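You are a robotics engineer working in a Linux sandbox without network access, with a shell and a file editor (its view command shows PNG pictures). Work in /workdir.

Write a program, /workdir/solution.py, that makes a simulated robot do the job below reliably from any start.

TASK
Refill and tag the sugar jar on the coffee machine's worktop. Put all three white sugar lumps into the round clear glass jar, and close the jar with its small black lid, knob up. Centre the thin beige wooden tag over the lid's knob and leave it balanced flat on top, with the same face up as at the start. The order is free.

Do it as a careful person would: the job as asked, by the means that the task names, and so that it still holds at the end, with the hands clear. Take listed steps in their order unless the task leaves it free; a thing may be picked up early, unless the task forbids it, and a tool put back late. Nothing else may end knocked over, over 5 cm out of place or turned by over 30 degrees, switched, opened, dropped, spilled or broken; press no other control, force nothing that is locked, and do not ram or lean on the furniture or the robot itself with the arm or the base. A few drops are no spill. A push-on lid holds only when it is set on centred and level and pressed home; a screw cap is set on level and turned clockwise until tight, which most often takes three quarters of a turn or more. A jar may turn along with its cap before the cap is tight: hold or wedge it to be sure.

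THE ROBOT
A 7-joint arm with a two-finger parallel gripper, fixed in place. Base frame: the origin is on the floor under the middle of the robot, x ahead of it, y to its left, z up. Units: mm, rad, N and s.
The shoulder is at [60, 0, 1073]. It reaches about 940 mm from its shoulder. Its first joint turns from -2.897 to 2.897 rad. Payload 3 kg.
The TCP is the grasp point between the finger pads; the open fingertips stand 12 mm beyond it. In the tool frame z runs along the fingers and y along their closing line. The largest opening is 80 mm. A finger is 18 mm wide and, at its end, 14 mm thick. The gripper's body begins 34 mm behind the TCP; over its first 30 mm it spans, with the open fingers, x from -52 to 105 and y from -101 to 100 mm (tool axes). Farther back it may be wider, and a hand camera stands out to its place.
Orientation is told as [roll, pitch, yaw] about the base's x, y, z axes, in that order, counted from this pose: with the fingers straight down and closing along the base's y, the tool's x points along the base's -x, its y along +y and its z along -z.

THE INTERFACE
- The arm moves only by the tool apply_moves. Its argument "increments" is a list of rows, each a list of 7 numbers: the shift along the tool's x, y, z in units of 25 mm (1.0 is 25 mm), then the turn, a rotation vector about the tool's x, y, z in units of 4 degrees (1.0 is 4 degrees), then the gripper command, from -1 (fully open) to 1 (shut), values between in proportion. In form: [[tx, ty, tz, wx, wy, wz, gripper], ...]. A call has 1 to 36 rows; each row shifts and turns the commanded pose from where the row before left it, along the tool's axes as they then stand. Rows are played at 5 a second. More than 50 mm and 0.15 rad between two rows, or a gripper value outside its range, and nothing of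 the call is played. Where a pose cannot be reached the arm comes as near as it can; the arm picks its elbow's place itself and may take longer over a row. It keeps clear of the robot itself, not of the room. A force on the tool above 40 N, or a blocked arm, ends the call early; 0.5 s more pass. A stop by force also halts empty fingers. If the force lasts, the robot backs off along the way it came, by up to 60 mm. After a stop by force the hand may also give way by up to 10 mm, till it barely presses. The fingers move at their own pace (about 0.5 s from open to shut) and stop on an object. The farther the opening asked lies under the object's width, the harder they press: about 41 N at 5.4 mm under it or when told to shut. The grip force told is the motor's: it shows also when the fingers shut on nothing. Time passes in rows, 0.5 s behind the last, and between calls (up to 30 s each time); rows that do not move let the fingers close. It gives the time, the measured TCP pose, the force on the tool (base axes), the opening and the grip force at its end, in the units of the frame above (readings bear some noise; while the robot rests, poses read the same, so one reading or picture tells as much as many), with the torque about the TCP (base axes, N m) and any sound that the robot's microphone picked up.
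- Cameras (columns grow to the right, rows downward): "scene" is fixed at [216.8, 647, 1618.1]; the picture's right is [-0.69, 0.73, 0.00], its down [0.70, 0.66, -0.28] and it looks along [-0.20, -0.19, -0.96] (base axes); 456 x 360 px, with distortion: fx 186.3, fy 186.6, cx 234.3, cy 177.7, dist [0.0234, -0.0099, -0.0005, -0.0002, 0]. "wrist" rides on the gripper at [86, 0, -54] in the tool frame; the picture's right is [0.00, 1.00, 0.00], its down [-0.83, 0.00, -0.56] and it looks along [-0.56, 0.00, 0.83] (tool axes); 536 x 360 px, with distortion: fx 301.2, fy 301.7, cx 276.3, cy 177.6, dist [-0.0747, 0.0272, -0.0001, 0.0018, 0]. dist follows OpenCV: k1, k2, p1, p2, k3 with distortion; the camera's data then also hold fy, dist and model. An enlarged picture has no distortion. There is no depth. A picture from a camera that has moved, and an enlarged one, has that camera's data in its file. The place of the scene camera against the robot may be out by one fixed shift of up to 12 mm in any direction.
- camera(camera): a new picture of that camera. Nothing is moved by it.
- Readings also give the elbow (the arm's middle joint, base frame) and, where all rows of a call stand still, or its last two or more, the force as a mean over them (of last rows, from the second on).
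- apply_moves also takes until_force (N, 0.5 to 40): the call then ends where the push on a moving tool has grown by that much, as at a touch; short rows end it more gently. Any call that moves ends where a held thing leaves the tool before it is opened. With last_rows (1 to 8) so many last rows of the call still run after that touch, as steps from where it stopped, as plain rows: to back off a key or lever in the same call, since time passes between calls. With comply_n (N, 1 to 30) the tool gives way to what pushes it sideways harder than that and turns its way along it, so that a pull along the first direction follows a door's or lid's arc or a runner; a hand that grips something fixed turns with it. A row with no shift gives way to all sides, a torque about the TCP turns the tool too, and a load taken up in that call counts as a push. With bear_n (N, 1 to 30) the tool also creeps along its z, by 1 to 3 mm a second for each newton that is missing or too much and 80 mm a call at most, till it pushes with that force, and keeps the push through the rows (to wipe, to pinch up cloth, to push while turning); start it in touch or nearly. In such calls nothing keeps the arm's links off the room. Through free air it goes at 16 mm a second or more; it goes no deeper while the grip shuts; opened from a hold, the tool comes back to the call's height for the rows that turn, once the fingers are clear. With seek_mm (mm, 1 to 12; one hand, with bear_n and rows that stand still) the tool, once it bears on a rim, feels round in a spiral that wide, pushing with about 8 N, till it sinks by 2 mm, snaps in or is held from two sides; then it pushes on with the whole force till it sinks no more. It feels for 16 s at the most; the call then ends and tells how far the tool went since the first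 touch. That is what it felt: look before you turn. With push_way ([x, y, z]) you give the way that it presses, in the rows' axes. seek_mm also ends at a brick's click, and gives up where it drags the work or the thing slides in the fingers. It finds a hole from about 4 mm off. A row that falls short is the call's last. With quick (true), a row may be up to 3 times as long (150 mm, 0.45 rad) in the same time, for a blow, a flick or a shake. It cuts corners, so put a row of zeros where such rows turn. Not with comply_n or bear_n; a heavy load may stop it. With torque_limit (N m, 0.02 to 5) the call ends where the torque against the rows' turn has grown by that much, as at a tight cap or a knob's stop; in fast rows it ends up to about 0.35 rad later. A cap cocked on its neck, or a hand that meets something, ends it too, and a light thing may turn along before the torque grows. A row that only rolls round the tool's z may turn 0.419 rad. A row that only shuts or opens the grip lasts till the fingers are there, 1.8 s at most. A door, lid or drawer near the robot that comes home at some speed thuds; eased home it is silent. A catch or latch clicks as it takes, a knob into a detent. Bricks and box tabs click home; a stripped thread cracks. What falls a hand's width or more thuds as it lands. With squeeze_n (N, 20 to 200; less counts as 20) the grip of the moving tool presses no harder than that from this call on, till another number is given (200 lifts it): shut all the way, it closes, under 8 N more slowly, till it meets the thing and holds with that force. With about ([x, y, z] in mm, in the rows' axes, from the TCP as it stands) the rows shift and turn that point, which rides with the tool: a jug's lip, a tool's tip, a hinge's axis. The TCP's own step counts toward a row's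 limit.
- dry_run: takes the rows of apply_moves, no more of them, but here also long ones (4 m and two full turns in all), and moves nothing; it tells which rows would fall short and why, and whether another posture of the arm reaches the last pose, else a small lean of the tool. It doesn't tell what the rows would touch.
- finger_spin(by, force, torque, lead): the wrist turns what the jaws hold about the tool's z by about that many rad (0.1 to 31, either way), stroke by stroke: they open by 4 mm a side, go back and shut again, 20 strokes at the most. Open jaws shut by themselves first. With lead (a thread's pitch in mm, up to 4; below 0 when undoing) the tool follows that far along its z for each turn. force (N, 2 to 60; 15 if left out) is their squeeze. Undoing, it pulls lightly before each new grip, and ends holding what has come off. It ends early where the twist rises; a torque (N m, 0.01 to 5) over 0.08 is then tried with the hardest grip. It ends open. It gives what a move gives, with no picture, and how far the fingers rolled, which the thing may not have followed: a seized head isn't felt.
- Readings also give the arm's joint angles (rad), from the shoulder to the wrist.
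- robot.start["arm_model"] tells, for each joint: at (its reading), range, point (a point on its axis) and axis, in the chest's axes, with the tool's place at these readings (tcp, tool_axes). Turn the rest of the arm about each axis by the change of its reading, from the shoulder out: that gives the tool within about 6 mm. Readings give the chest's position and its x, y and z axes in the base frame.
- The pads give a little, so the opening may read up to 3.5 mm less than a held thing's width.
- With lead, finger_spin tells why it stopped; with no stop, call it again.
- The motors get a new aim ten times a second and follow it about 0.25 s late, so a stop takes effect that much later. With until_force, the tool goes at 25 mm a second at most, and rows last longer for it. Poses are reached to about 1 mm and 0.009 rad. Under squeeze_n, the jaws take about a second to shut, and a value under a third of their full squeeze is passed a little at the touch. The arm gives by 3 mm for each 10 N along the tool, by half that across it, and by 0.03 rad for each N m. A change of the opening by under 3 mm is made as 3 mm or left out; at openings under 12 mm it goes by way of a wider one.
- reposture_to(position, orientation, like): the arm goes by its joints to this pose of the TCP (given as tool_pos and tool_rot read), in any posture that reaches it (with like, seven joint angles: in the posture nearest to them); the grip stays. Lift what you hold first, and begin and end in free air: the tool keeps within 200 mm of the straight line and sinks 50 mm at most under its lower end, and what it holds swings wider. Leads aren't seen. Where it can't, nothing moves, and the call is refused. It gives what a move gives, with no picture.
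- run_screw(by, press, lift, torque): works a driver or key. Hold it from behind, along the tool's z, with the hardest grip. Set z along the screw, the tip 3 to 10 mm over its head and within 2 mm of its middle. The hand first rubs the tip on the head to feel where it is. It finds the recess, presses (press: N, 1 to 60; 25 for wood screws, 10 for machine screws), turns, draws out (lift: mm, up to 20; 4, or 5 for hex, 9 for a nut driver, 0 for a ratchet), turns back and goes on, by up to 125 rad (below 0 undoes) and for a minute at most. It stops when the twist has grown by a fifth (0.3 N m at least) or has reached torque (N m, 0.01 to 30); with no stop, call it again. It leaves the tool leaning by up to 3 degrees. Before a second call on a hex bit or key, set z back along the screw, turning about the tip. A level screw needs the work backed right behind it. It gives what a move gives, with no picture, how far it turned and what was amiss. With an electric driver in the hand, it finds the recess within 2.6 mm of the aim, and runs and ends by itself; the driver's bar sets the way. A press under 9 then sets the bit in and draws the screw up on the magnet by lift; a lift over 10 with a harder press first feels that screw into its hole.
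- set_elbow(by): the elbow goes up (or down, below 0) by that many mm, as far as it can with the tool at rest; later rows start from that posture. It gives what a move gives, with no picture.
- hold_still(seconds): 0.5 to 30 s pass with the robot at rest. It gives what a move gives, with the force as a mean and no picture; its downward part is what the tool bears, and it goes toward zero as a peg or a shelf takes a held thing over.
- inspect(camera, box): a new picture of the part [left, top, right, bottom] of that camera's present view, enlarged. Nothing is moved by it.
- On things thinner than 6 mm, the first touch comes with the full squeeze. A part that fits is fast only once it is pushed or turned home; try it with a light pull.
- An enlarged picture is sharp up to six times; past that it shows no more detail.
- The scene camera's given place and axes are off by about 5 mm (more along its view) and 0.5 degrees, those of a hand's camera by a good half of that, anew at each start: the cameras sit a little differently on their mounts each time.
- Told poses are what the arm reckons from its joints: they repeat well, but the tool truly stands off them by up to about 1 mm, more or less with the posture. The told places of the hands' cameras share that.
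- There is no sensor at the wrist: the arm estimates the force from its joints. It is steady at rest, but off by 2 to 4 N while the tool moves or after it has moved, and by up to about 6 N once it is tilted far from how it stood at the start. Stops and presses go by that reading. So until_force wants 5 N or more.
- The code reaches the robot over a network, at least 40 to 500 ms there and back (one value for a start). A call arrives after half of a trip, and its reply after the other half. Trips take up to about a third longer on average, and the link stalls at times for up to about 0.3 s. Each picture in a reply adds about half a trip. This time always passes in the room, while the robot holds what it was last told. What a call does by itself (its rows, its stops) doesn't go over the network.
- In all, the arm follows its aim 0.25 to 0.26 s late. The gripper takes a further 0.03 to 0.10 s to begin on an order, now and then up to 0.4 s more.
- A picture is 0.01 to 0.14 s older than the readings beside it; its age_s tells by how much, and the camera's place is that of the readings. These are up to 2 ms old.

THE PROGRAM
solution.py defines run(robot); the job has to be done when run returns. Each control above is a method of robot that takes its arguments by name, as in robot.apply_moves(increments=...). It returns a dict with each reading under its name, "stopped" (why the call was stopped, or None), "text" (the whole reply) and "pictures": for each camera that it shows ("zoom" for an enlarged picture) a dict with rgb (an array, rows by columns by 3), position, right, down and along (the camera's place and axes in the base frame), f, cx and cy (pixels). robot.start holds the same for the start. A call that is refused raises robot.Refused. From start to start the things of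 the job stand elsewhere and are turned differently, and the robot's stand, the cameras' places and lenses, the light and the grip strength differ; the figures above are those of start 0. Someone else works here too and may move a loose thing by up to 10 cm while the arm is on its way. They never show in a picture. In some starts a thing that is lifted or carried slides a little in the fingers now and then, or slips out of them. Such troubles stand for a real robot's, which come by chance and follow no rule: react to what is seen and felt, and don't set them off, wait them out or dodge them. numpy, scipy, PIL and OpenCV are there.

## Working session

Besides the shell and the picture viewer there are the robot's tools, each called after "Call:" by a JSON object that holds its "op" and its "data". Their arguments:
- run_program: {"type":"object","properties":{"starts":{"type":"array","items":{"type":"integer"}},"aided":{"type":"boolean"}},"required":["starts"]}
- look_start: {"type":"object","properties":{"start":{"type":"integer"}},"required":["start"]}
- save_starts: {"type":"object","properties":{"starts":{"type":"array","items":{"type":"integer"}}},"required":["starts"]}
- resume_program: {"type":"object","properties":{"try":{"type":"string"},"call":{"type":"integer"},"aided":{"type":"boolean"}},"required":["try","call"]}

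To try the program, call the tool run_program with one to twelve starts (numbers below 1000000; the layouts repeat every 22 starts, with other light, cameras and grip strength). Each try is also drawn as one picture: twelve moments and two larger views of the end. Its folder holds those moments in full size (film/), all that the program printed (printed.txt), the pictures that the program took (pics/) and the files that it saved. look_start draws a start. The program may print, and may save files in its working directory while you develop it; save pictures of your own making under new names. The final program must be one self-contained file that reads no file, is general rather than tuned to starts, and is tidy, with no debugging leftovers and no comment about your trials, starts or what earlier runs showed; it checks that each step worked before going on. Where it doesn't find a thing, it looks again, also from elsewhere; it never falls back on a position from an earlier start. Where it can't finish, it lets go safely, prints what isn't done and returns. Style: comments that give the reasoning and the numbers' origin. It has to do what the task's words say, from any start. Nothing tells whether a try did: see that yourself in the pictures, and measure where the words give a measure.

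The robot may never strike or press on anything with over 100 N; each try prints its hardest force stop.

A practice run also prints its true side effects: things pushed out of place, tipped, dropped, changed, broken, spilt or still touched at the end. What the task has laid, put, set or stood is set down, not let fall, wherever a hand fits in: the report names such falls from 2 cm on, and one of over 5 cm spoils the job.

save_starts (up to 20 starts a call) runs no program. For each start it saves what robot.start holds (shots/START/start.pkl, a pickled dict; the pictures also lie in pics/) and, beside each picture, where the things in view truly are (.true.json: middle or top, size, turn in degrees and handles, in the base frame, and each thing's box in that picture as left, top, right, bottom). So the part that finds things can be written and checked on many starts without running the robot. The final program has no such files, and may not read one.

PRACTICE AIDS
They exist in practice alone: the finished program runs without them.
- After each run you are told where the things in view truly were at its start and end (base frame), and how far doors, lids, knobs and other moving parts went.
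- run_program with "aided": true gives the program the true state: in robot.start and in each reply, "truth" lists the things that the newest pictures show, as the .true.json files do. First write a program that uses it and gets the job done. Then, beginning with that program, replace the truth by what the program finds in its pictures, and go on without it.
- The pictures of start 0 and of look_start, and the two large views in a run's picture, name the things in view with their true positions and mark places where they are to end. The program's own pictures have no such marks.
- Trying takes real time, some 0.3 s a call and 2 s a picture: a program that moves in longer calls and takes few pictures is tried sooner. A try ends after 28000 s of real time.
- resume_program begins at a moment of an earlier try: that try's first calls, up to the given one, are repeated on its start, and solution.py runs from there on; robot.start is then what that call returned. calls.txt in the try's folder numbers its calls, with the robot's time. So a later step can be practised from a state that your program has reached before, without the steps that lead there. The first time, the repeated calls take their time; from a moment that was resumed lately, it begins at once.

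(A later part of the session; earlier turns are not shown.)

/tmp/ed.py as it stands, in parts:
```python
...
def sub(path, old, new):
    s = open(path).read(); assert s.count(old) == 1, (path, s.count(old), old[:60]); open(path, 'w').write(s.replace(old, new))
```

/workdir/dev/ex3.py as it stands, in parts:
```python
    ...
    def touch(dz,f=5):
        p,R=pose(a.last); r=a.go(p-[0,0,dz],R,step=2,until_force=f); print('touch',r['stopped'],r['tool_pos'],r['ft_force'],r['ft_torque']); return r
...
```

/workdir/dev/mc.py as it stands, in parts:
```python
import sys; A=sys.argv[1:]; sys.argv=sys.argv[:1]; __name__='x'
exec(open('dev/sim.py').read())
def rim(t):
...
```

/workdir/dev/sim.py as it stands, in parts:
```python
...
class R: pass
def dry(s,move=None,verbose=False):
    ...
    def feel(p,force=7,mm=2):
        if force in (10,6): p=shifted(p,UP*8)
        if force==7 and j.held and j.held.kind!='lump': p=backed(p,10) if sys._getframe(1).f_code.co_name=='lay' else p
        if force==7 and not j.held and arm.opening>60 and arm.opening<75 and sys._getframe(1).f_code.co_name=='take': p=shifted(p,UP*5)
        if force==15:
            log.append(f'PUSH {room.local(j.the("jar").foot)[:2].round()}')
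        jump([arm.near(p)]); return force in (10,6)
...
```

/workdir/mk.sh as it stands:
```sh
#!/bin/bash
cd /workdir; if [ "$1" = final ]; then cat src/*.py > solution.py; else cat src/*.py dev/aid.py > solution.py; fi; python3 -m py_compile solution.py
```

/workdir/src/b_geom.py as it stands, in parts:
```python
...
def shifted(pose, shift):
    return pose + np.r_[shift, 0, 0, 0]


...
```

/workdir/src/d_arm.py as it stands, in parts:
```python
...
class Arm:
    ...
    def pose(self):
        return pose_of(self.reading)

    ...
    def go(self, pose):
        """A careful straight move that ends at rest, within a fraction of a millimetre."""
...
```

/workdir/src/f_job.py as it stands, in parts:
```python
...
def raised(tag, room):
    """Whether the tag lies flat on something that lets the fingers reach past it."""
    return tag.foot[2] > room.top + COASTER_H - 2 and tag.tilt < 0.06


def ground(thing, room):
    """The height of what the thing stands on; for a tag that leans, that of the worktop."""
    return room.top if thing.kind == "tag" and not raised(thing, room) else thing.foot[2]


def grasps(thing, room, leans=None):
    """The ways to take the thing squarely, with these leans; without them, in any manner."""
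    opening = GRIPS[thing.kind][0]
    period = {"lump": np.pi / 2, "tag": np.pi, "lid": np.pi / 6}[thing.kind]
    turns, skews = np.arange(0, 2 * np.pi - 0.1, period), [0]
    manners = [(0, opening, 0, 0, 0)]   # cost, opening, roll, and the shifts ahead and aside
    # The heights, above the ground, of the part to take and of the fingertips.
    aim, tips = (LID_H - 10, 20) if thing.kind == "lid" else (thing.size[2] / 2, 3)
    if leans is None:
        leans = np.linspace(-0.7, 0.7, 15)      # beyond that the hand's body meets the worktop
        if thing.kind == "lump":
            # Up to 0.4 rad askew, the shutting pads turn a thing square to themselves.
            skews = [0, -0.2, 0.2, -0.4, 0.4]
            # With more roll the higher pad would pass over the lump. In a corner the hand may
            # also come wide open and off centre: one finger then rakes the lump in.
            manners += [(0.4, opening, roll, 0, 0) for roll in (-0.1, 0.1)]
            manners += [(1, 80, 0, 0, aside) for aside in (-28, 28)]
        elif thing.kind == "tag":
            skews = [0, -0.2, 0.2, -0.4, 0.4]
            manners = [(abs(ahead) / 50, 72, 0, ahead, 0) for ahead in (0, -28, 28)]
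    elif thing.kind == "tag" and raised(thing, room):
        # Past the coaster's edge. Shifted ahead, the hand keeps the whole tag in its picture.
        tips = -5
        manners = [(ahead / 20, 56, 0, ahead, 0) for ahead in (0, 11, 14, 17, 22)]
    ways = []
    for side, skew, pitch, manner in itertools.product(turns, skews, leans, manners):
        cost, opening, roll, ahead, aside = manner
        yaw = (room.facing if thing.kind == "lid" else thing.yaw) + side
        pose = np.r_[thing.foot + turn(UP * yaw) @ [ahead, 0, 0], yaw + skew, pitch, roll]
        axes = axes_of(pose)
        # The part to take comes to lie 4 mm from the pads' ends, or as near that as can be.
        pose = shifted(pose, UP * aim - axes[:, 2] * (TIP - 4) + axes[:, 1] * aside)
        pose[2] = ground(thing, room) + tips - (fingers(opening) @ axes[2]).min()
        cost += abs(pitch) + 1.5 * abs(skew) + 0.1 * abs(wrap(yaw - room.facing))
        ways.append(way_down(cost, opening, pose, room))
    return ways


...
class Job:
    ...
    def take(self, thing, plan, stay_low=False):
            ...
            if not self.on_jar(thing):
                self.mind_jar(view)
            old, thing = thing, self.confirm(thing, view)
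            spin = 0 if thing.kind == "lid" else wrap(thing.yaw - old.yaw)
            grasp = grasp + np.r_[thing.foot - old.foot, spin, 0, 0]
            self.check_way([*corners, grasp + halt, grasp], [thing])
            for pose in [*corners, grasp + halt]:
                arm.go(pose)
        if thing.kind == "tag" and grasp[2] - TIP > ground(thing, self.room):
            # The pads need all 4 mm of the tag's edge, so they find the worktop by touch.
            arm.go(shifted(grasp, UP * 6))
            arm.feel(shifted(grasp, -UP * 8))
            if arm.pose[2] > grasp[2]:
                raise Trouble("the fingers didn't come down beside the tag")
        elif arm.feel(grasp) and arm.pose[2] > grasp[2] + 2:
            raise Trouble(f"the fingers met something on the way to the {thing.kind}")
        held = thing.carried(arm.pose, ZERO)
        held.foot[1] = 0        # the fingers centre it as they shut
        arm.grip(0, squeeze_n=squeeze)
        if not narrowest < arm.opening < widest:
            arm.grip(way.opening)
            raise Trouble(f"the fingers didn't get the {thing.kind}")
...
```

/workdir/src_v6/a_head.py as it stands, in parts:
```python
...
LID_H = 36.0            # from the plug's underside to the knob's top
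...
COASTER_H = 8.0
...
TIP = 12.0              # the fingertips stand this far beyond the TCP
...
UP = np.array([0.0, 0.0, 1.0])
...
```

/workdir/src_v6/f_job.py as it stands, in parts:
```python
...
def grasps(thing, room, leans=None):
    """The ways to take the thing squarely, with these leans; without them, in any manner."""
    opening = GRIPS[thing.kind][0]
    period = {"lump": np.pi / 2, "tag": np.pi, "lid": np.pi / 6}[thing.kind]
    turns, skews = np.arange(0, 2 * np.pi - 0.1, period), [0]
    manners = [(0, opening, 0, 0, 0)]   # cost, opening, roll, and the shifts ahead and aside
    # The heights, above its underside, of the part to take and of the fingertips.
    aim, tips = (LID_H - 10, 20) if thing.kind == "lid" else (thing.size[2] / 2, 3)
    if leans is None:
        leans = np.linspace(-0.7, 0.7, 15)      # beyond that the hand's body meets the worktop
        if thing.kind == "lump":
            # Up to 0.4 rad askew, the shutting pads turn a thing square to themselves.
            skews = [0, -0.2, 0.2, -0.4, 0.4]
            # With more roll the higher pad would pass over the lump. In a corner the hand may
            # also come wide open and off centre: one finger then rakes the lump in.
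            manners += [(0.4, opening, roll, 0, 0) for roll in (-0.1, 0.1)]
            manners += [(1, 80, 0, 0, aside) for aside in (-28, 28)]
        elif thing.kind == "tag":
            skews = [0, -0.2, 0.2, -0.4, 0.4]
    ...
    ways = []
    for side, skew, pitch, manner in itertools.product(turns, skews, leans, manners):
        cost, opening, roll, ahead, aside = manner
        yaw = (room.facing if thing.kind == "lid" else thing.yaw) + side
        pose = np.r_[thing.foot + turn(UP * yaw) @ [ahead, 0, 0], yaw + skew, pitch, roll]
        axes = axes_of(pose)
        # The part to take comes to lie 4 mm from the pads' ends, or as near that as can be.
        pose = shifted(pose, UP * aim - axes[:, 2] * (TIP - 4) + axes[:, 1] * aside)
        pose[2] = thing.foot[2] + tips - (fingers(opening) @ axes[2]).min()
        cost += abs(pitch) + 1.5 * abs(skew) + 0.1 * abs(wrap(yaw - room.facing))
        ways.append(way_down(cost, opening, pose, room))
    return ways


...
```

Call:
{"op": "run_program", "data": {"starts": [0,4,11,14,16,20], "aided": true}}

```text
start 0: the program ran to its end; ended at 703 s after 318 calls; force stops 0; side effects: none; picture: runs/019_start0/film.png
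truly, at the start (base frame, mm): sugar lump middle [228.0, 568.0, 921.0], turned 118.0 degrees; sugar lump jar middle [274.0, 669.0, 962.0], turned -162.0 degrees; sugar lump middle [496.0, 405.0, 921.0], turned -25.0 degrees; sugar lump middle [536.0, 177.0, 921.0], turned -48.0 degrees; sugar jar lid middle [608.0, 311.0, 941.0], turned -45.0 degrees; wooden jar tag middle [456.0, 330.0, 917.0], turned -105.0 degrees; brew button middle [418.0, 517.0, 1114.0], slid to -0.0 (shut 0.0, open 3.0); brewer pod lid middle [475.0, 546.0, 1190.0], turned to -0.0 degrees (shut 0.0, open 85.0)
truly, at the end (base frame, mm): sugar lump middle [228.0, 568.0, 921.0], turned 118.0 degrees; sugar lump jar middle [274.0, 669.0, 962.0], turned -162.0 degrees; sugar lump middle [496.0, 405.0, 921.0], turned -25.0 degrees; sugar lump middle [536.0, 177.0, 921.0], turned -48.0 degrees; sugar jar lid middle [274.0, 669.0, 1022.0], turned -51.0 degrees; wooden jar tag middle [273.0, 669.0, 1042.0], turned -135.0 degrees; brew button middle [418.0, 517.0, 1114.0], slid to -0.0 (shut 0.0, open 3.0); brewer pod lid middle [475.0, 546.0, 1190.0], turned to -0.0 degrees (shut 0.0, open 85.0); brewer cup size dial middle [550.0, 511.0, 1119.0], turned to 0.0 degrees (shut 0.0, open 90.0); pod coffee brewer middle [537.0, 608.0, 1043.0], turned -45.0 degrees
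truly, parts that move: brew button slides from 0 (shut) to 3 (open) mm: -0 at the start, -0 to -0 on the way, -0 at the end; brewer pod lid turns from 0 (shut) to 85 (open) degrees: -0 at the start, -0 to -0 on the way, -0 at the end; brewer cup size dial turns from 0 (shut) to 90 (open) degrees: 0 at the start, 0 to 0 on the way, 0 at the end; coffee corner cupboard left door turns from 0 (shut) to 100 (open) degrees: 0 at the start, 0 to 0 on the way, 0 at the end
Setback: the arm stopped in row 21: the held thing left the tool; the commanded pose is no
Not done: only 0 of the lumps are known to be in the jar.

start 4: the program ran to its end; ended at 628 s after 340 calls; force stops 0; side effects: none; picture: runs/019_start4/film.png
truly, at the start (base frame, mm): sugar lump middle [583.0, 496.0, 921.0], turned -12.0 degrees; sugar lump jar middle [269.0, 595.0, 962.0], turned -173.0 degrees; sugar lump middle [426.0, 651.0, 921.0], turned 39.0 degrees; sugar lump middle [487.0, 424.0, 921.0], turned -154.0 degrees; sugar jar lid middle [679.0, 382.0, 941.0], turned -45.0 degrees; wooden jar tag middle [593.0, 322.0, 917.0], turned -28.0 degrees; brew button middle [489.0, 588.0, 1114.0], slid to -0.0 (shut 0.0, open 3.0); brewer pod lid middle [546.0, 616.0, 1190.0], turned to -0.0 degrees (shut 0.0, open 85.0); brewer cup size dial middle [621.0, 581.0, 1119.0], turned to 0.0 degrees (shut 0.0, open 90.0)
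truly, at the end (base frame, mm): sugar lump middle [583.0, 496.0, 921.0], turned -12.0 degrees; sugar lump jar middle [269.0, 595.0, 962.0], turned -173.0 degrees; sugar lump middle [426.0, 651.0, 921.0], turned 39.0 degrees; sugar lump middle [487.0, 424.0, 921.0], turned -154.0 degrees; sugar jar lid middle [270.0, 595.0, 1022.0], turned -45.0 degrees; wooden jar tag middle [270.0, 594.0, 1042.0], turned 45.0 degrees; brew button middle [489.0, 588.0, 1114.0], slid to -0.0 (shut 0.0, open 3.0); brewer pod lid middle [546.0, 616.0, 1190.0], turned to -0.0 degrees (shut 0.0, open 85.0); brewer cup size dial middle [621.0, 581.0, 1119.0], turned to 0.0 degrees (shut 0.0, open 90.0); pod coffee brewer middle [608.0, 679.0, 1043.0], turned -45.0 degrees
truly, parts that move: brew button slides from 0 (shut) to 3 (open) mm: -0 at the start, -0 to -0 on the way, -0 at the end; brewer pod lid turns from 0 (shut) to 85 (open) degrees: -0 at the start, -0 to -0 on the way, -0 at the end; brewer cup size dial turns from 0 (shut) to 90 (open) degrees: 0 at the start, 0 to 0 on the way, 0 at the end; range front left knob turns from 0 (shut) to 270 (open) degrees: 0 at the start, 0 to 0 on the way, 0 at the end; range back left knob turns from 0 (shut) to 270 (open) degrees: 0 at the start, 0 to 0 on the way, 0 at the end; coffee corner cupboard right door turns from 0 (shut) to 100 (open) degrees: 0 at the start, 0 to 0 on the way, 0 at the end
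Not done: only 0 of the lumps are known to be in the jar.

start 11: the program ran to its end; ended at 639 s after 282 calls; force stops 0; side effects: none; picture: runs/019_start11/film.png
truly, at the start (base frame, mm): sugar lump jar middle [360.0, 448.0, 962.0], turned 97.0 degrees; sugar lump middle [419.0, 670.0, 921.0], turned -136.0 degrees; sugar lump middle [231.0, 526.0, 921.0], turned 33.0 degrees; sugar jar lid middle [643.0, 346.0, 941.0], turned -45.0 degrees; wooden jar tag middle [513.0, 295.0, 917.0], turned -92.0 degrees; brewer pod lid middle [510.0, 581.0, 1190.0], turned to -0.0 degrees (shut 0.0, open 85.0); brewer cup size dial middle [585.0, 546.0, 1119.0], turned to 0.0 degrees (shut 0.0, open 90.0); pod coffee brewer middle [573.0, 643.0, 1043.0], turned -45.0 degrees
truly, at the end (base frame, mm): sugar lump middle [156.0, 595.0, 921.0], turned 103.0 degrees; sugar lump jar middle [360.0, 448.0, 962.0], turned 97.0 degrees; sugar lump middle [419.0, 670.0, 921.0], turned -136.0 degrees; sugar lump middle [231.0, 526.0, 921.0], turned 33.0 degrees; sugar jar lid middle [360.0, 448.0, 1022.0], turned -37.0 degrees; wooden jar tag middle [360.0, 447.0, 1042.0], turned 44.0 degrees; brew button middle [453.0, 552.0, 1114.0], slid to -0.0 (shut 0.0, open 3.0); brewer pod lid middle [510.0, 581.0, 1190.0], turned to -0.0 degrees (shut 0.0, open 85.0); brewer cup size dial middle [585.0, 546.0, 1119.0], turned to 0.0 degrees (shut 0.0, open 90.0); pod coffee brewer middle [573.0, 643.0, 1043.0], turned -45.0 degrees
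truly, parts that move: brewer pod lid turns from 0 (shut) to 85 (open) degrees: -0 at the start, -0 to -0 on the way, -0 at the end; brewer cup size dial turns from 0 (shut) to 90 (open) degrees: 0 at the start, 0 to 0 on the way, 0 at the end; brew button slides from 0 (shut) to 3 (open) mm: -0 at the start, -0 to -0 on the way, -0 at the end; range front left knob turns from 0 (shut) to 270 (open) degrees: 0 at the start, 0 to 0 on the way, 0 at the end; range back left knob turns from 0 (shut) to 270 (open) degrees: 0 at the start, 0 to 0 on the way, 0 at the end; coffee corner cupboard right door turns from 0 (shut) to 100 (open) degrees: 0 at the start, 0 to 0 on the way, 0 at the end
Not done: only 0 of the lumps are known to be in the jar.

start 14: the program ran to its end; ended at 699 s after 376 calls; force stops 0; side effects: none; picture: runs/019_start14/film.png
truly, at the start (base frame, mm): sugar lump middle [183.0, 541.0, 921.0], turned 99.0 degrees; sugar lump jar middle [131.0, 616.0, 962.0], turned 21.0 degrees; sugar lump middle [247.0, 430.0, 921.0], turned 173.0 degrees; sugar lump middle [489.0, 258.0, 921.0], turned 141.0 degrees; sugar jar lid middle [573.0, 346.0, 941.0], turned -45.0 degrees; wooden jar tag middle [421.0, 374.0, 917.0], turned 164.0 degrees; brewer pod lid middle [440.0, 581.0, 1190.0], turned to -0.0 degrees (shut 0.0, open 85.0); brew button middle [383.0, 552.0, 1114.0], slid to -0.0 (shut 0.0, open 3.0); brewer cup size dial middle [515.0, 546.0, 1119.0], turned to 0.0 degrees (shut 0.0, open 90.0); pod coffee brewer middle [502.0, 643.0, 1043.0], turned -45.0 degrees; cork coaster middle [573.0, 346.0, 919.0], turned -45.0 degrees
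truly, at the end (base frame, mm): sugar lump middle [183.0, 541.0, 921.0], turned 99.0 degrees; sugar lump jar middle [131.0, 616.0, 962.0], turned 21.0 degrees; sugar lump middle [247.0, 430.0, 921.0], turned 173.0 degrees; sugar lump middle [489.0, 258.0, 921.0], turned 141.0 degrees; sugar jar lid middle [131.0, 616.0, 1022.0], turned -45.0 degrees; wooden jar tag middle [130.0, 616.0, 1042.0], turned -135.0 degrees; brew button middle [383.0, 552.0, 1114.0], slid to -0.0 (shut 0.0, open 3.0); brewer pod lid middle [440.0, 581.0, 1190.0], turned to -0.0 degrees (shut 0.0, open 85.0); brewer cup size dial middle [515.0, 546.0, 1119.0], turned to 0.0 degrees (shut 0.0, open 90.0); pod coffee brewer middle [502.0, 643.0, 1043.0], turned -45.0 degrees
truly, parts that move: brewer pod lid turns from 0 (shut) to 85 (open) degrees: -0 at the start, -0 to -0 on the way, -0 at the end; brew button slides from 0 (shut) to 3 (open) mm: -0 at the start, -0 to -0 on the way, -0 at the end; brewer cup size dial turns from 0 (shut) to 90 (open) degrees: 0 at the start, 0 to 0 on the way, 0 at the end
Not done: only 0 of the lumps are known to be in the jar.

start 16: the program ran to its end; ended at 575 s after 277 calls; force stops 0; side effects: none; picture: runs/019_start16/film.png
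truly, at the start (base frame, mm): sugar lump middle [344.0, 475.0, 921.0], turned -86.0 degrees; sugar lump jar middle [334.0, 664.0, 962.0], turned -12.0 degrees; sugar lump middle [519.0, 307.0, 921.0], turned -45.0 degrees; sugar lump middle [639.0, 240.0, 921.0], turned -168.0 degrees; sugar jar lid middle [714.0, 346.0, 941.0], turned -45.0 degrees; wooden jar tag middle [578.0, 285.0, 917.0], turned -145.0 degrees; brew button middle [524.0, 552.0, 1114.0], slid to -0.0 (shut 0.0, open 3.0); brewer pod lid middle [581.0, 581.0, 1190.0], turned to -0.0 degrees (shut 0.0, open 85.0)
truly, at the end (base frame, mm): sugar lump middle [344.0, 475.0, 921.0], turned -86.0 degrees; sugar lump jar middle [334.0, 664.0, 962.0], turned -12.0 degrees; sugar lump middle [519.0, 307.0, 921.0], turned -45.0 degrees; sugar lump middle [639.0, 240.0, 921.0], turned -168.0 degrees; sugar jar lid middle [335.0, 665.0, 1022.0], turned -45.0 degrees; wooden jar tag middle [336.0, 664.0, 1042.0], turned 45.0 degrees; brew button middle [524.0, 552.0, 1114.0], slid to -0.0 (shut 0.0, open 3.0); brewer pod lid middle [581.0, 581.0, 1190.0], turned to -0.0 degrees (shut 0.0, open 85.0); brewer cup size dial middle [656.0, 546.0, 1119.0], turned to 0.0 degrees (shut 0.0, open 90.0); pod coffee brewer middle [643.0, 643.0, 1043.0], turned -45.0 degrees
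truly, parts that move: brew button slides from 0 (shut) to 3 (open) mm: -0 at the start, -0 to -0 on the way, -0 at the end; brewer pod lid turns from 0 (shut) to 85 (open) degrees: -0 at the start, -0 to -0 on the way, -0 at the end; brewer cup size dial turns from 0 (shut) to 90 (open) degrees: 0 at the start, 0 to 0 on the way, 0 at the end; range back left knob turns from 0 (shut) to 270 (open) degrees: 0 at the start, 0 to 0 on the way, 0 at the end; coffee corner cupboard right door turns from 0 (shut) to 100 (open) degrees: 0 at the start, 0 to 0 on the way, 0 at the end
Setback: the arm stopped in row 1: the held thing left the tool; the commanded pose is now
Setback: the arm stopped in row 15: the held thing left the tool; the commanded pose is no
Not done: only 0 of the lumps are known to be in the jar.

start 20: the program ran to its end; ended at 1216 s after 619 calls; force stops 0; side effects: none; picture: runs/019_start20/film.png
truly, at the start (base frame, mm): sugar lump middle [321.0, 588.0, 921.0], turned -28.0 degrees; sugar lump jar middle [194.0, 588.0, 962.0], turned -149.0 degrees; sugar lump middle [374.0, 514.0, 921.0], turned -132.0 degrees; sugar lump middle [286.0, 468.0, 921.0], turned 91.0 degrees; sugar jar lid middle [608.0, 382.0, 941.0], turned -45.0 degrees; wooden jar tag middle [450.0, 317.0, 917.0], turned 163.0 degrees
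truly, at the end (base frame, mm): sugar lump middle [321.0, 588.0, 921.0], turned -28.0 degrees; sugar lump jar middle [194.0, 588.0, 962.0], turned -149.0 degrees; sugar lump middle [374.0, 514.0, 921.0], turned -132.0 degrees; sugar lump middle [286.0, 468.0, 921.0], turned 91.0 degrees; sugar jar lid middle [195.0, 588.0, 1022.0], turned -48.0 degrees; wooden jar tag middle [195.0, 588.0, 1042.0], turned 45.0 degrees; brew button middle [418.0, 588.0, 1114.0], slid to -0.0 (shut 0.0, open 3.0); brewer pod lid middle [475.0, 616.0, 1190.0], turned to -0.0 degrees (shut 0.0, open 85.0); brewer cup size dial middle [550.0, 581.0, 1119.0], turned to 0.0 degrees (shut 0.0, open 90.0); pod coffee brewer middle [537.0, 679.0, 1043.0], turned -45.0 degrees
truly, parts that move: brew button slides from 0 (shut) to 3 (open) mm: -0 at the start, -0 to -0 on the way, -0 at the end; brewer pod lid turns from 0 (shut) to 85 (open) degrees: -0 at the start, -0 to -0 on the way, -0 at the end; brewer cup size dial turns from 0 (shut) to 90 (open) degrees: 0 at the start, 0 to 0 on the way, 0 at the end; range front left knob turns from 0 (shut) to 270 (open) degrees: 0 at the start, 0 to 0 on the way, 0 at the end; coffee corner cupboard right door turns from 0 (shut) to 100 (open) degrees: 0 at the start, 0 to 0 on the way, 0 at the end
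Setback: the arm stopped in row 5: the held thing left the tool; the commanded pose is now
Setback: the arm stopped in row 9: the held thing left the tool; the commanded pose is now
Setback: the tag is no longer where it was.
Setback: the arm stopped in row 10: the held thing left the tool; the commanded pose is no
Setback: the arm stopped in row 8: the held thing left the tool; the commanded pose is now
Setback: the arm stopped in row 5: the held thing left the tool; the commanded pose is now
Setback: the arm stopped in row 9: the held thing left the tool; the commanded pose is now
Not done: only 0 of the lumps are known to be in the jar.
```

```bash
cd /workdir && ./mk.sh; f(){ grep -v "   match\|^reposture\|^Setback: the arm\|confirm: coaster" runs/$1/dbg.txt | sed 's/take_stock.*\(tag\[[^;]*\).*/stock \1/; s/the force on the tool changed by as much as was aske*/touch/; s/; the commanded pose is *//' | cut -c1-130 | sed -n "$2"; }; f 019_start20 '17,150p'
```

```text
[80|21|149s] measure_jar: True lid[-175.8 -147.6   89. ] y45 t0.0 s0.66 err[-0.7 -0.4  0.5] truetilt 0
[82|21|156s] approach: [ 195.5 -155.6   15. ] [118.4   0.    0. ] open 62 q3 -0.26
[84|22|157s] confirm: tag[ 195.6 -155.7    0. ] y28 t0.0 s0.85 err[0.3 1.5 0.5] truetilt 0
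[90|23|166s] confirm: tag[ 196.5 -156.2    0. ] y28 t0.0 s0.82 err[0.6 0.5 0.5] truetilt 0
  [95] stop: stopped in row 7: touch [450.6, 317.8, 927.4] w 62.1 []
[97|23|178s] take: tag w 47.1
[98|23|180s] approach: [242.8 -41.8  19.9] [157.4  -0.   -0. ] open 62 q3 -0.18
  TRUTH in hand: tag [-0.8  0.3 13.4] tilt 0 w 47.1 (look 24)
[100|24|181s] measure_held: [-0.8  0.  12.5] tilt 1.0 s0.00 err[-0.1  0.3  0.9] truetilt 0
  [105] stop: stopped in row 10: touch [565.7, 365.3, 935.7] w 47.1 []
[109|24|201s] approach: [238.8 -54.9  15. ] [157.7   0.    0. ] open 56 q3 -0.18
  TRUTH new place: tag [244.2 -40.8   7.5] tilt 0 (look 25)
[111|25|202s] confirm: tag[243.3 -41.4   8. ] y68 t0.0 s1.00 err[-1.   0.2  0.5] truetilt 0
[117|26|211s] confirm: tag[243.  -42.2   8. ] y68 t0.0 s0.80 err[-1.9 -0.1  0.5] truetilt 0
  [122] stop: stopped in row 5: the held thing left the tool[551.5, 359.2, 966.5] w 32.8 []
[133|29|243s] stock tag[243.  -41.5   8. ] y68 t0.0 s0.90
[136|29|262s] approach: [237.7 -54.5  15. ] [157.9   0.    0. ] open 56 q3 -0.16
[138|30|263s] confirm: tag[243.2 -41.6   8. ] y68 t0.0 s0.99 err[-0.2  0.1  0.5] truetilt 0
[144|31|273s] confirm: tag[242.9 -42.7   8. ] y68 t0.0 s0.89 err[-1.2 -0.4  0.5] truetilt 0
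[149|31|285s] take: tag w 47.5
[150|31|289s] approach: [193.2 -32.1  23.7] [70.8 -0.   0. ] open 62 q3 -0.27
LEANING 66.66366893380072 -53.904559042879924
  TRUTH new place: tag [207.4 -38.1  -0.5] tilt 9 (look 32)
[165|34|318s] stock tag[206.7 -37.8   7. ] y160 t14.2 s0.93
[180|39|351s] stock tag[206.3 -37.9   7.1] y160 t10.9 s0.99
[182|39|386s] approach: [180.  -28.2  15. ] [81.2  0.   0. ] open 72 q3 0.12
[184|40|387s] confirm: tag[207.3 -37.7   7.1] y159 t10.9 s0.99 err[0.2 0.4 7.6] truetilt 9
[190|41|397s] confirm: tag[207.7 -37.7   7.1] y159 t10.9 s0.93 err[0.5 0.  7.6] truetilt 9
  [199] stop: stopped in row 8: touch [530.7, 418.4, 927.3] w 70.5 []
  [201] stop: stopped in row 9: the held thing left the tool[530.5, 418.1, 1012.3] w 42.6 []
  TRUTH new place: tag [198.2 -27.5  -0.5] tilt 7 (look 42)
[212|44|430s] stock tag[197.9 -27.3   6.8] y166 t10.5 s0.97
[218|45|448s] approach: [170.8 -20.4  15. ] [75.7  0.   0. ] open 72 q3 -0.19
[220|46|449s] confirm: tag[198.6 -26.9   6.8] y164 t10.5 s0.88 err[0.8 0.2 7.3] truetilt 7
[226|47|459s] confirm: tag[198.3 -27.7   6.8] y165 t10.5 s0.88 err[-0.  -0.2  7.3] truetilt 7
  [235] stop: stopped in row 7: touch [528.9, 430.7, 927.6] w 72.3 []
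[237|47|476s] take: tag w 47.5
[238|47|480s] approach: [100.8 -92.9   7.8] [ 0.  -5.4 -8.9] open 61.5 q3 -0.17
  TRUTH in hand: tag [28.5 -1.8 12.2] tilt 7 w 47.5 (look 48)
  [245] stop: stopped in row 13: touch [428.1, 427.9, 933.6] w 47.5 []
[247|48|499s] put_down: 
  TRUTH new place: tag [ 100.9 -121.2   -0.5] tilt 0 (look 49)
[256|51|512s] stock tag[ 100.1 -120.7    0. ] y91 t0.0 s0.94
[258|51|523s] approach: [ 100.1 -120.7   15. ] [0.8 0.  0. ] open 62 q3 -0.03
[260|52|524s] confirm: tag[ 100.2 -120.9    0. ] y91 t0.0 s1.00 err[-0.3  0.7  0.5] truetilt 0
  TRUTH new place: tag [ 185.1 -125.9   -0.5] tilt 0 (look 53)
Setback: the tag is no longer where it was.
[277|56|553s] stock tag[ 183.9 -125.3    0. ] y89 t0.0 s0.97
[280|56|568s] approach: [ 183.9 -125.3   15. ] [179.2   0.    0. ] open 62 q3 -0.11
[282|57|569s] confirm: tag[ 184.2 -125.5    0. ] y89 t0.0 s0.96 err[-0.4  0.9  0.5] truetilt 0
[288|58|579s] confirm: tag[ 184.6 -126.9    0. ] y89 t0.0 s0.72 err[-1.  -0.5  0.5] truetilt 0
  [297] stop: stopped in row 8: touch [462.7, 346.5, 927.2] w 61.4 []
[299|58|594s] take: tag w 47.1
[300|58|596s] approach: [236.4 -38.5  19.7] [148.8  -0.1   0. ] open 62 q3 -0.11
  TRUTH in hand: tag [ 2.3  0.  13. ] tilt 0 w 47.1 (look 59)
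[302|59|598s] measure_held: [ 1.7 -0.  11.7] tilt 0.3 s0.00 err[-0.5 -0.1  1.3] truetilt 0
  [307] stop: stopped in row 10: touch [561.4, 370.7, 935.5] w 47.1 []
[311|59|617s] approach: [230.9 -50.8  15. ] [149.1   0.    0. ] open 56 q3 -0.08
  TRUTH new place: tag [237.8 -38.7   7.5] tilt 0 (look 60)
[313|60|618s] confirm: tag[237.5 -38.7   8. ] y59 t0.0 s1.00 err[-0.2  0.3  0.5] truetilt 0
[317|61|626s] confirm: tag[237.1 -39.5   8. ] y59 t0.0 s0.96 err[-1.  -0.1  0.5] truetilt 0
[322|61|637s] take: tag w 47.5
  [323] stop: stopped in row 10: the held thing left the tool[544.4, 405.5, 1063.0] w 27.9 ['heard: thud']
  TRUTH new place: tag [228.6 -29.6   7.5] tilt 0 (look 62)
[334|64|656s] stock tag[227.3 -29.9   8. ] y14 t0.0 s0.98
[336|64|671s] approach: [227.3 -29.9  23. ] [-75.9   0.    0. ] open 72 q3 -0.13
[338|65|672s] confirm: tag[228.2 -30.2   8. ] y14 t0.0 s1.00 err[-0.8 -0.2  0.5] truetilt 0
[344|66|681s] confirm: tag[228.6 -30.2   8. ] y14 t0.0 s1.00 err[-0.5 -0.4  0.5] truetilt 0
  [351] stop: stopped in row 8: touch [563.1, 384.0, 935.0] w 71.8 []
[353|66|697s] take: tag w 47.1
[354|66|701s] approach: [ 150.1 -119.7   11.5] [ 0.   0.  -0.7] open 61.1 q3 0.02
  TRUTH in hand: tag [ 0.2  0.3 12.7] tilt 0 w 47.1 (look 67)
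  [361] stop: stopped in row 16: touch [443.6, 376.4, 927.9] w 47.1 []
[363|67|720s] put_down: 
  TRUTH new place: tag [ 150.4 -119.6   -0.5] tilt 0 (look 68)
[372|70|733s] stock tag[ 149.1 -119.2    0. ] y90 t0.0 s0.97
[375|70|750s] approach: [ 149.1 -119.2   15. ] [179.9   0.    0. ] open 62 q3 0.03
[377|71|751s] confirm: tag[ 149.  -119.7    0. ] y91 t0.0 s0.95 err[-1.   1.   0.5] truetilt 0
[383|72|761s] confirm: tag[ 149.4 -121.3    0. ] y90 t0.0 s0.76 err[-1.9 -0.5  0.5] truetilt 0
  [392] stop: stopped in row 7: touch [442.2, 375.4, 927.6] w 61.1 []
[394|72|776s] take: tag w 47.1
  [395] stop: stopped in row 8: the held thing left the tool[505.7, 379.2, 956.6] w 37.4 []
  TRUTH new place: tag [178.5 -70.   -0.5] tilt 0 (look 73)
[406|75|800s] stock tag[177.9 -70.5   0. ] y52 t0.0 s0.91
[408|75|816s] approach: [177.9 -70.5  15. ] [142.5   0.    0. ] open 62 q3 0.02
[410|76|817s] confirm: tag[177.9 -70.6   0. ] y51 t0.0 s1.00 err[-0.9  0.   0.5] truetilt 0
[416|77|826s] confirm: tag[177.9 -71.2   0. ] y51 t0.0 s1.00 err[-1.3 -0.4  0.5] truetilt 0
  [425] stop: stopped in row 7: touch [497.4, 391.4, 927.5] w 61.8 []
[427|77|842s] take: tag w 47.1
[428|77|843s] approach: [225.5 -29.7  20. ] [130.7  -0.3   0.1] open 62 q3 -0.05
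  TRUTH in hand: tag [ 1.  -0.3 12.8] tilt 0 w 47.1 (look 78)
[430|78|844s] measure_held: [ 1.6  0.  11.4] tilt 0.2 s0.00 err[ 0.5 -0.3  1.4] truetilt 0
  [435] stop: stopped in row 9: touch [560.5, 386.0, 935.5] w 47.1 []
[439|78|864s] approach: [216.4 -38.4  15. ] [130.3   0.    0. ] open 56 q3 -0.02
[441|79|865s] confirm: tag[225.8 -29.3   8. ] y41 t0.0 s1.00 err[-0.8  0.2  0.5] truetilt 0
[447|80|874s] confirm: tag[226.3 -29.3   8. ] y40 t0.0 s1.00 err[-0.4 -0.2  0.5] truetilt 0
[454|80|888s] take: tag w 47.5
[455|80|890s] approach: [234.6 -57.6  23.7] [130.2   0.2  -0.1] open 62 q3 -0.03
LEANING 52.83164309354073 -30.522015134457657
  TRUTH new place: tag [244.9 -48.6   7.5] tilt 0 (look 81)
[470|83|921s] stock tag[243.4 -49.3  10.2] y40 t3.3 s1.00
[482|87|946s] stock tag[243.3 -47.9   8. ] y41 t0.0 s0.94
[484|87|976s] approach: [226.6 -62.2  15. ] [130.5   0.    0. ] open 56 q3 0.14
[486|88|977s] confirm: tag[244.3 -48.    8. ] y41 t0.0 s0.99 err[0.  0.8 0.5] truetilt 0
[492|89|987s] confirm: tag[244.8 -48.4   8. ] y41 t0.0 s1.00 err[0.1 0.2 0.5] truetilt 0
  [497] stop: stopped in row 5: the held thing left the tool[538.7, 361.6, 966.5] w 32.6 []
  TRUTH new place: tag [244.2 -50.7  -0.5] tilt 9 (look 90)
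[508|92|1018s] stock tag[242.5 -51.3   9.1] y39 t11.9 s0.95
[514|93|1035s] approach: [220.8 -69.   15. ] [-50.8   0.    0. ] open 72 q3 -0.11
[516|94|1036s] confirm: tag[243.7 -51.    9.1] y39 t11.9 s0.87 err[-0.5  0.2  9.6] truetilt 9
[522|95|1045s] confirm: tag[244.4 -50.8   9.1] y39 t11.9 s0.78 err[ 0.1 -0.2  9.6] truetilt 9
  [531] stop: stopped in row 7: touch [531.8, 360.4, 927.5] w 72.0 []
  [533] stop: stopped in row 9: the held thing left the tool[530.6, 361.6, 1015.8] w 32.9 []
  TRUTH new place: tag [240.  -60.6  -0.5] tilt 8 (look 96)
[544|98|1078s] stock tag[239.  -61.    7.3] y45 t10.2 s0.91
[546|98|1092s] approach: [219.2 -80.7  15. ] [-45.2   0.    0. ] open 72 q3 -0.16
[548|99|1094s] confirm: tag[240.  -60.7   7.3] y44 t10.2 s0.95 err[-0.  -0.   7.8] truetilt 8
[554|100|1103s] confirm: tag[240.7 -60.    7.3] y44 t10.2 s0.78 err[ 1.  -0.1  7.8] truetilt 8
  [561] stop: stopped in row 8: touch [521.5, 354.4, 927.5] w 72.0 []
[563|100|1119s] take: tag w 47.5
[564|100|1122s] approach: [ 149.7 -147.3    9.3] [0.  9.4 4.1] open 61.5 q3 -0.02
  TRUTH in hand: tag [-28.3   0.6   8. ] tilt 3 w 47.5 (look 101)
  [571] stop: stopped in row 15: touch [424.3, 358.5, 931.0] w 47.5 []
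[573|101|1141s] put_down: 
[582|104|1154s] stock tag[ 148.1 -119.9    0. ] y90 t0.0 s0.99
[584|104|1165s] approach: [ 148.1 -119.9   15. ] [0.5 0.  0. ] open 62 q3 0.05
[586|105|1166s] confirm: tag[ 148.4 -120.     0. ] y91 t0.0 s1.00 err[-0.7  0.1  0.5] truetilt 0
[592|106|1176s] confirm: tag[ 148.5 -119.8    0. ] y91 t0.0 s1.00 err[-0.4  0.2  0.5] truetilt 0
  [601] stop: stopped in row 7: touch [442.9, 377.5, 927.5] w 61.4 []
[603|106|1193s] take: tag w 47.1
[604|106|1198s] approach: [-176.3 -147.   137. ] [0.  0.  0.2] open 62 q3 0.30
  TRUTH in hand: tag [ 0.1  0.2 12.3] tilt 0 w 47.1 (look 107)
[606|107|1199s] measure_jar: True lid[-175.7 -147.6   89. ] y45 t0.0 s0.98 err[-0.6 -0.4  0.5] truetilt 0
[606|107|1199s] measure_held: [ 1.  -0.  11.7] tilt 0.2 s0.00 err[-0.5 -0.7  0.6] truetilt 0
```

```bash
cd /workdir && cat > /tmp/e3.py <<'E'
exec(open('/tmp/ed.py').read())
J='src/f_job.py'
sub(J,'''def ground(thing, room):
    """The height of what the thing stands on; for a tag that leans, that of the worktop."""
    return room.top if thing.kind == "tag" and not raised(thing, room) else thing.foot[2]


''','')
sub(J,'''    # The heights, above the ground, of the part to take and of the fingertips.
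    aim, tips = (LID_H - 10, 20) if thing.kind == "lid" else (thing.size[2] / 2, 3)
''','''    # The heights, above its underside, of the part to take and of the fingertips.
    aim, tips = (LID_H - 10, 20) if thing.kind == "lid" else (thing.size[2] / 2, 3)
    if thing.kind == "tag" and not raised(thing, room):
        tips -= thing.foot[2] - room.top    # one that leans is taken from the worktop too
''')
sub(J,"pose[2] = ground(thing, room) + tips -","pose[2] = thing.foot[2] + tips -")
sub(J,"        tips = -5\n","        tips -= COASTER_H\n")
sub(J,'''        if thing.kind == "tag" and grasp[2] - TIP > ground(thing, self.room):
            # The pads need all 4 mm of the tag's edge, so they find the worktop by touch.
            arm.go(shifted(grasp, UP * 6))
            arm.feel(shifted(grasp, -UP * 8))
            if arm.pose[2] > grasp[2]:
''','''        if thing.kind == "tag":
            # Each mm of hold on its edge counts, so the fingertips find the worktop by touch.
            arm.go(shifted(grasp, UP * 6))
            arm.feel(shifted(grasp, -UP * 7))
            if arm.pose[2] > grasp[2]:
''')
sub('dev/sim.py',"arm.opening>60 and arm.opening<75 and sys._getframe(1).f_code.co_name=='take': p=shifted(p,UP*5)","arm.opening>50 and arm.opening<75 and sys._getframe(1).f_code.co_name=='take': p=shifted(p,UP*4)")
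E
python3 /tmp/e3.py && ./mk.sh && timeout 550 python3 dev/sim.py | sed 's/.*lid\[/lid[/' | cut -c1-150
```

```text
lid[0,0] >[0,0] tag[30,0] >[128,0] deep[128,0] >[0,0] end h 365 4s
lid[0,0] >[0,0] tag[41,0] >[115,0] deep[115,0] >[0,0] end h 365 3s
lid[0,0] >[0,0] tag[98,0] >[143,0] RE deep[143,0] >[0,0] end h 365 3s
lid[0,0] >[0,0] tag[135,0] >[162,0] deep[162,0] >[0,0] end h 365 3s
lid[0,0] >[0,0] tag[107,0] >[170,0] deep[170,0] >[0,0] end h 365 4s
lid[0,0] >[0,0] tag[89,0] >[104,0] deep[104,0] >[0,0] end h 365 3s
6 5 L[-36,0] >[-68,0] L[5,0] >[-68,0] push[-88,-9] PUSH [-173.  100.] PUSH [-173.  100.] L/[90,17] >[0,0] lid/[150,0] >[0,0] tag/[-66,0] >[128,0] deep
lid[0,0] >[0,0] tag[71,0] >[165,0] deep[165,0] >[0,0] end h 365 3s
lid[0,0] >[-68,0] tag[165,0] >[122,0] RE deep[122,0] >[-68,0] end h 156 5s
lid[0,-9] >[0,-9] tag[58,0] >[157,0] deep[157,9] >[-135,9] end h 365 6s
lid[0,0] >[0,0] tag[80,0] >[160,0] deep[160,0] >[0,0] end h 365 3s
lid[0,0] >[0,0] tag[43,0] >[156,0] deep[156,0] >[0,0] end h 365 3s
lid[0,0] >[0,0] tag/[-39,0] >[99,0] deep[99,0] >[0,0] end h 365 3s
lid[0,0] >[0,0] tag[72,0] >[147,0] deep[147,0] >[0,0] end h 365 4s
lid[0,0] >[0,0] tag[119,0] >[125,0] deep[125,0] >[0,0] end h 365 3s
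lid[0,0] >[-45,0] tag[176,0] >[136,0] deep[136,0] >[-45,0] end h 365 2s
lid[0,0] >[0,0] tag[170,0] >[159,0] deep[159,0] >[0,0] end h 365 2s
lid[0,0] >[0,0] tag/[-9,0] >[103,0] deep[103,0] >[0,0] end h 365 2s
lid[0,0] >[0,0] tag/[87,0] >[115,0] deep[115,0] >[0,0] end h 365 2s
lid[0,0] >[0,0] tag/[128,0] >[120,0] deep[120,0] >[0,0] end h 365 3s
lid[0,0] >[0,0] tag[118,0] >[157,0] RE deep[157,0] >[0,0] end h 365 2s
lid[0,0] >[-22,0] tag/[-19,0] >[99,0] deep[99,0] >[22,0] end h 365 5s
```

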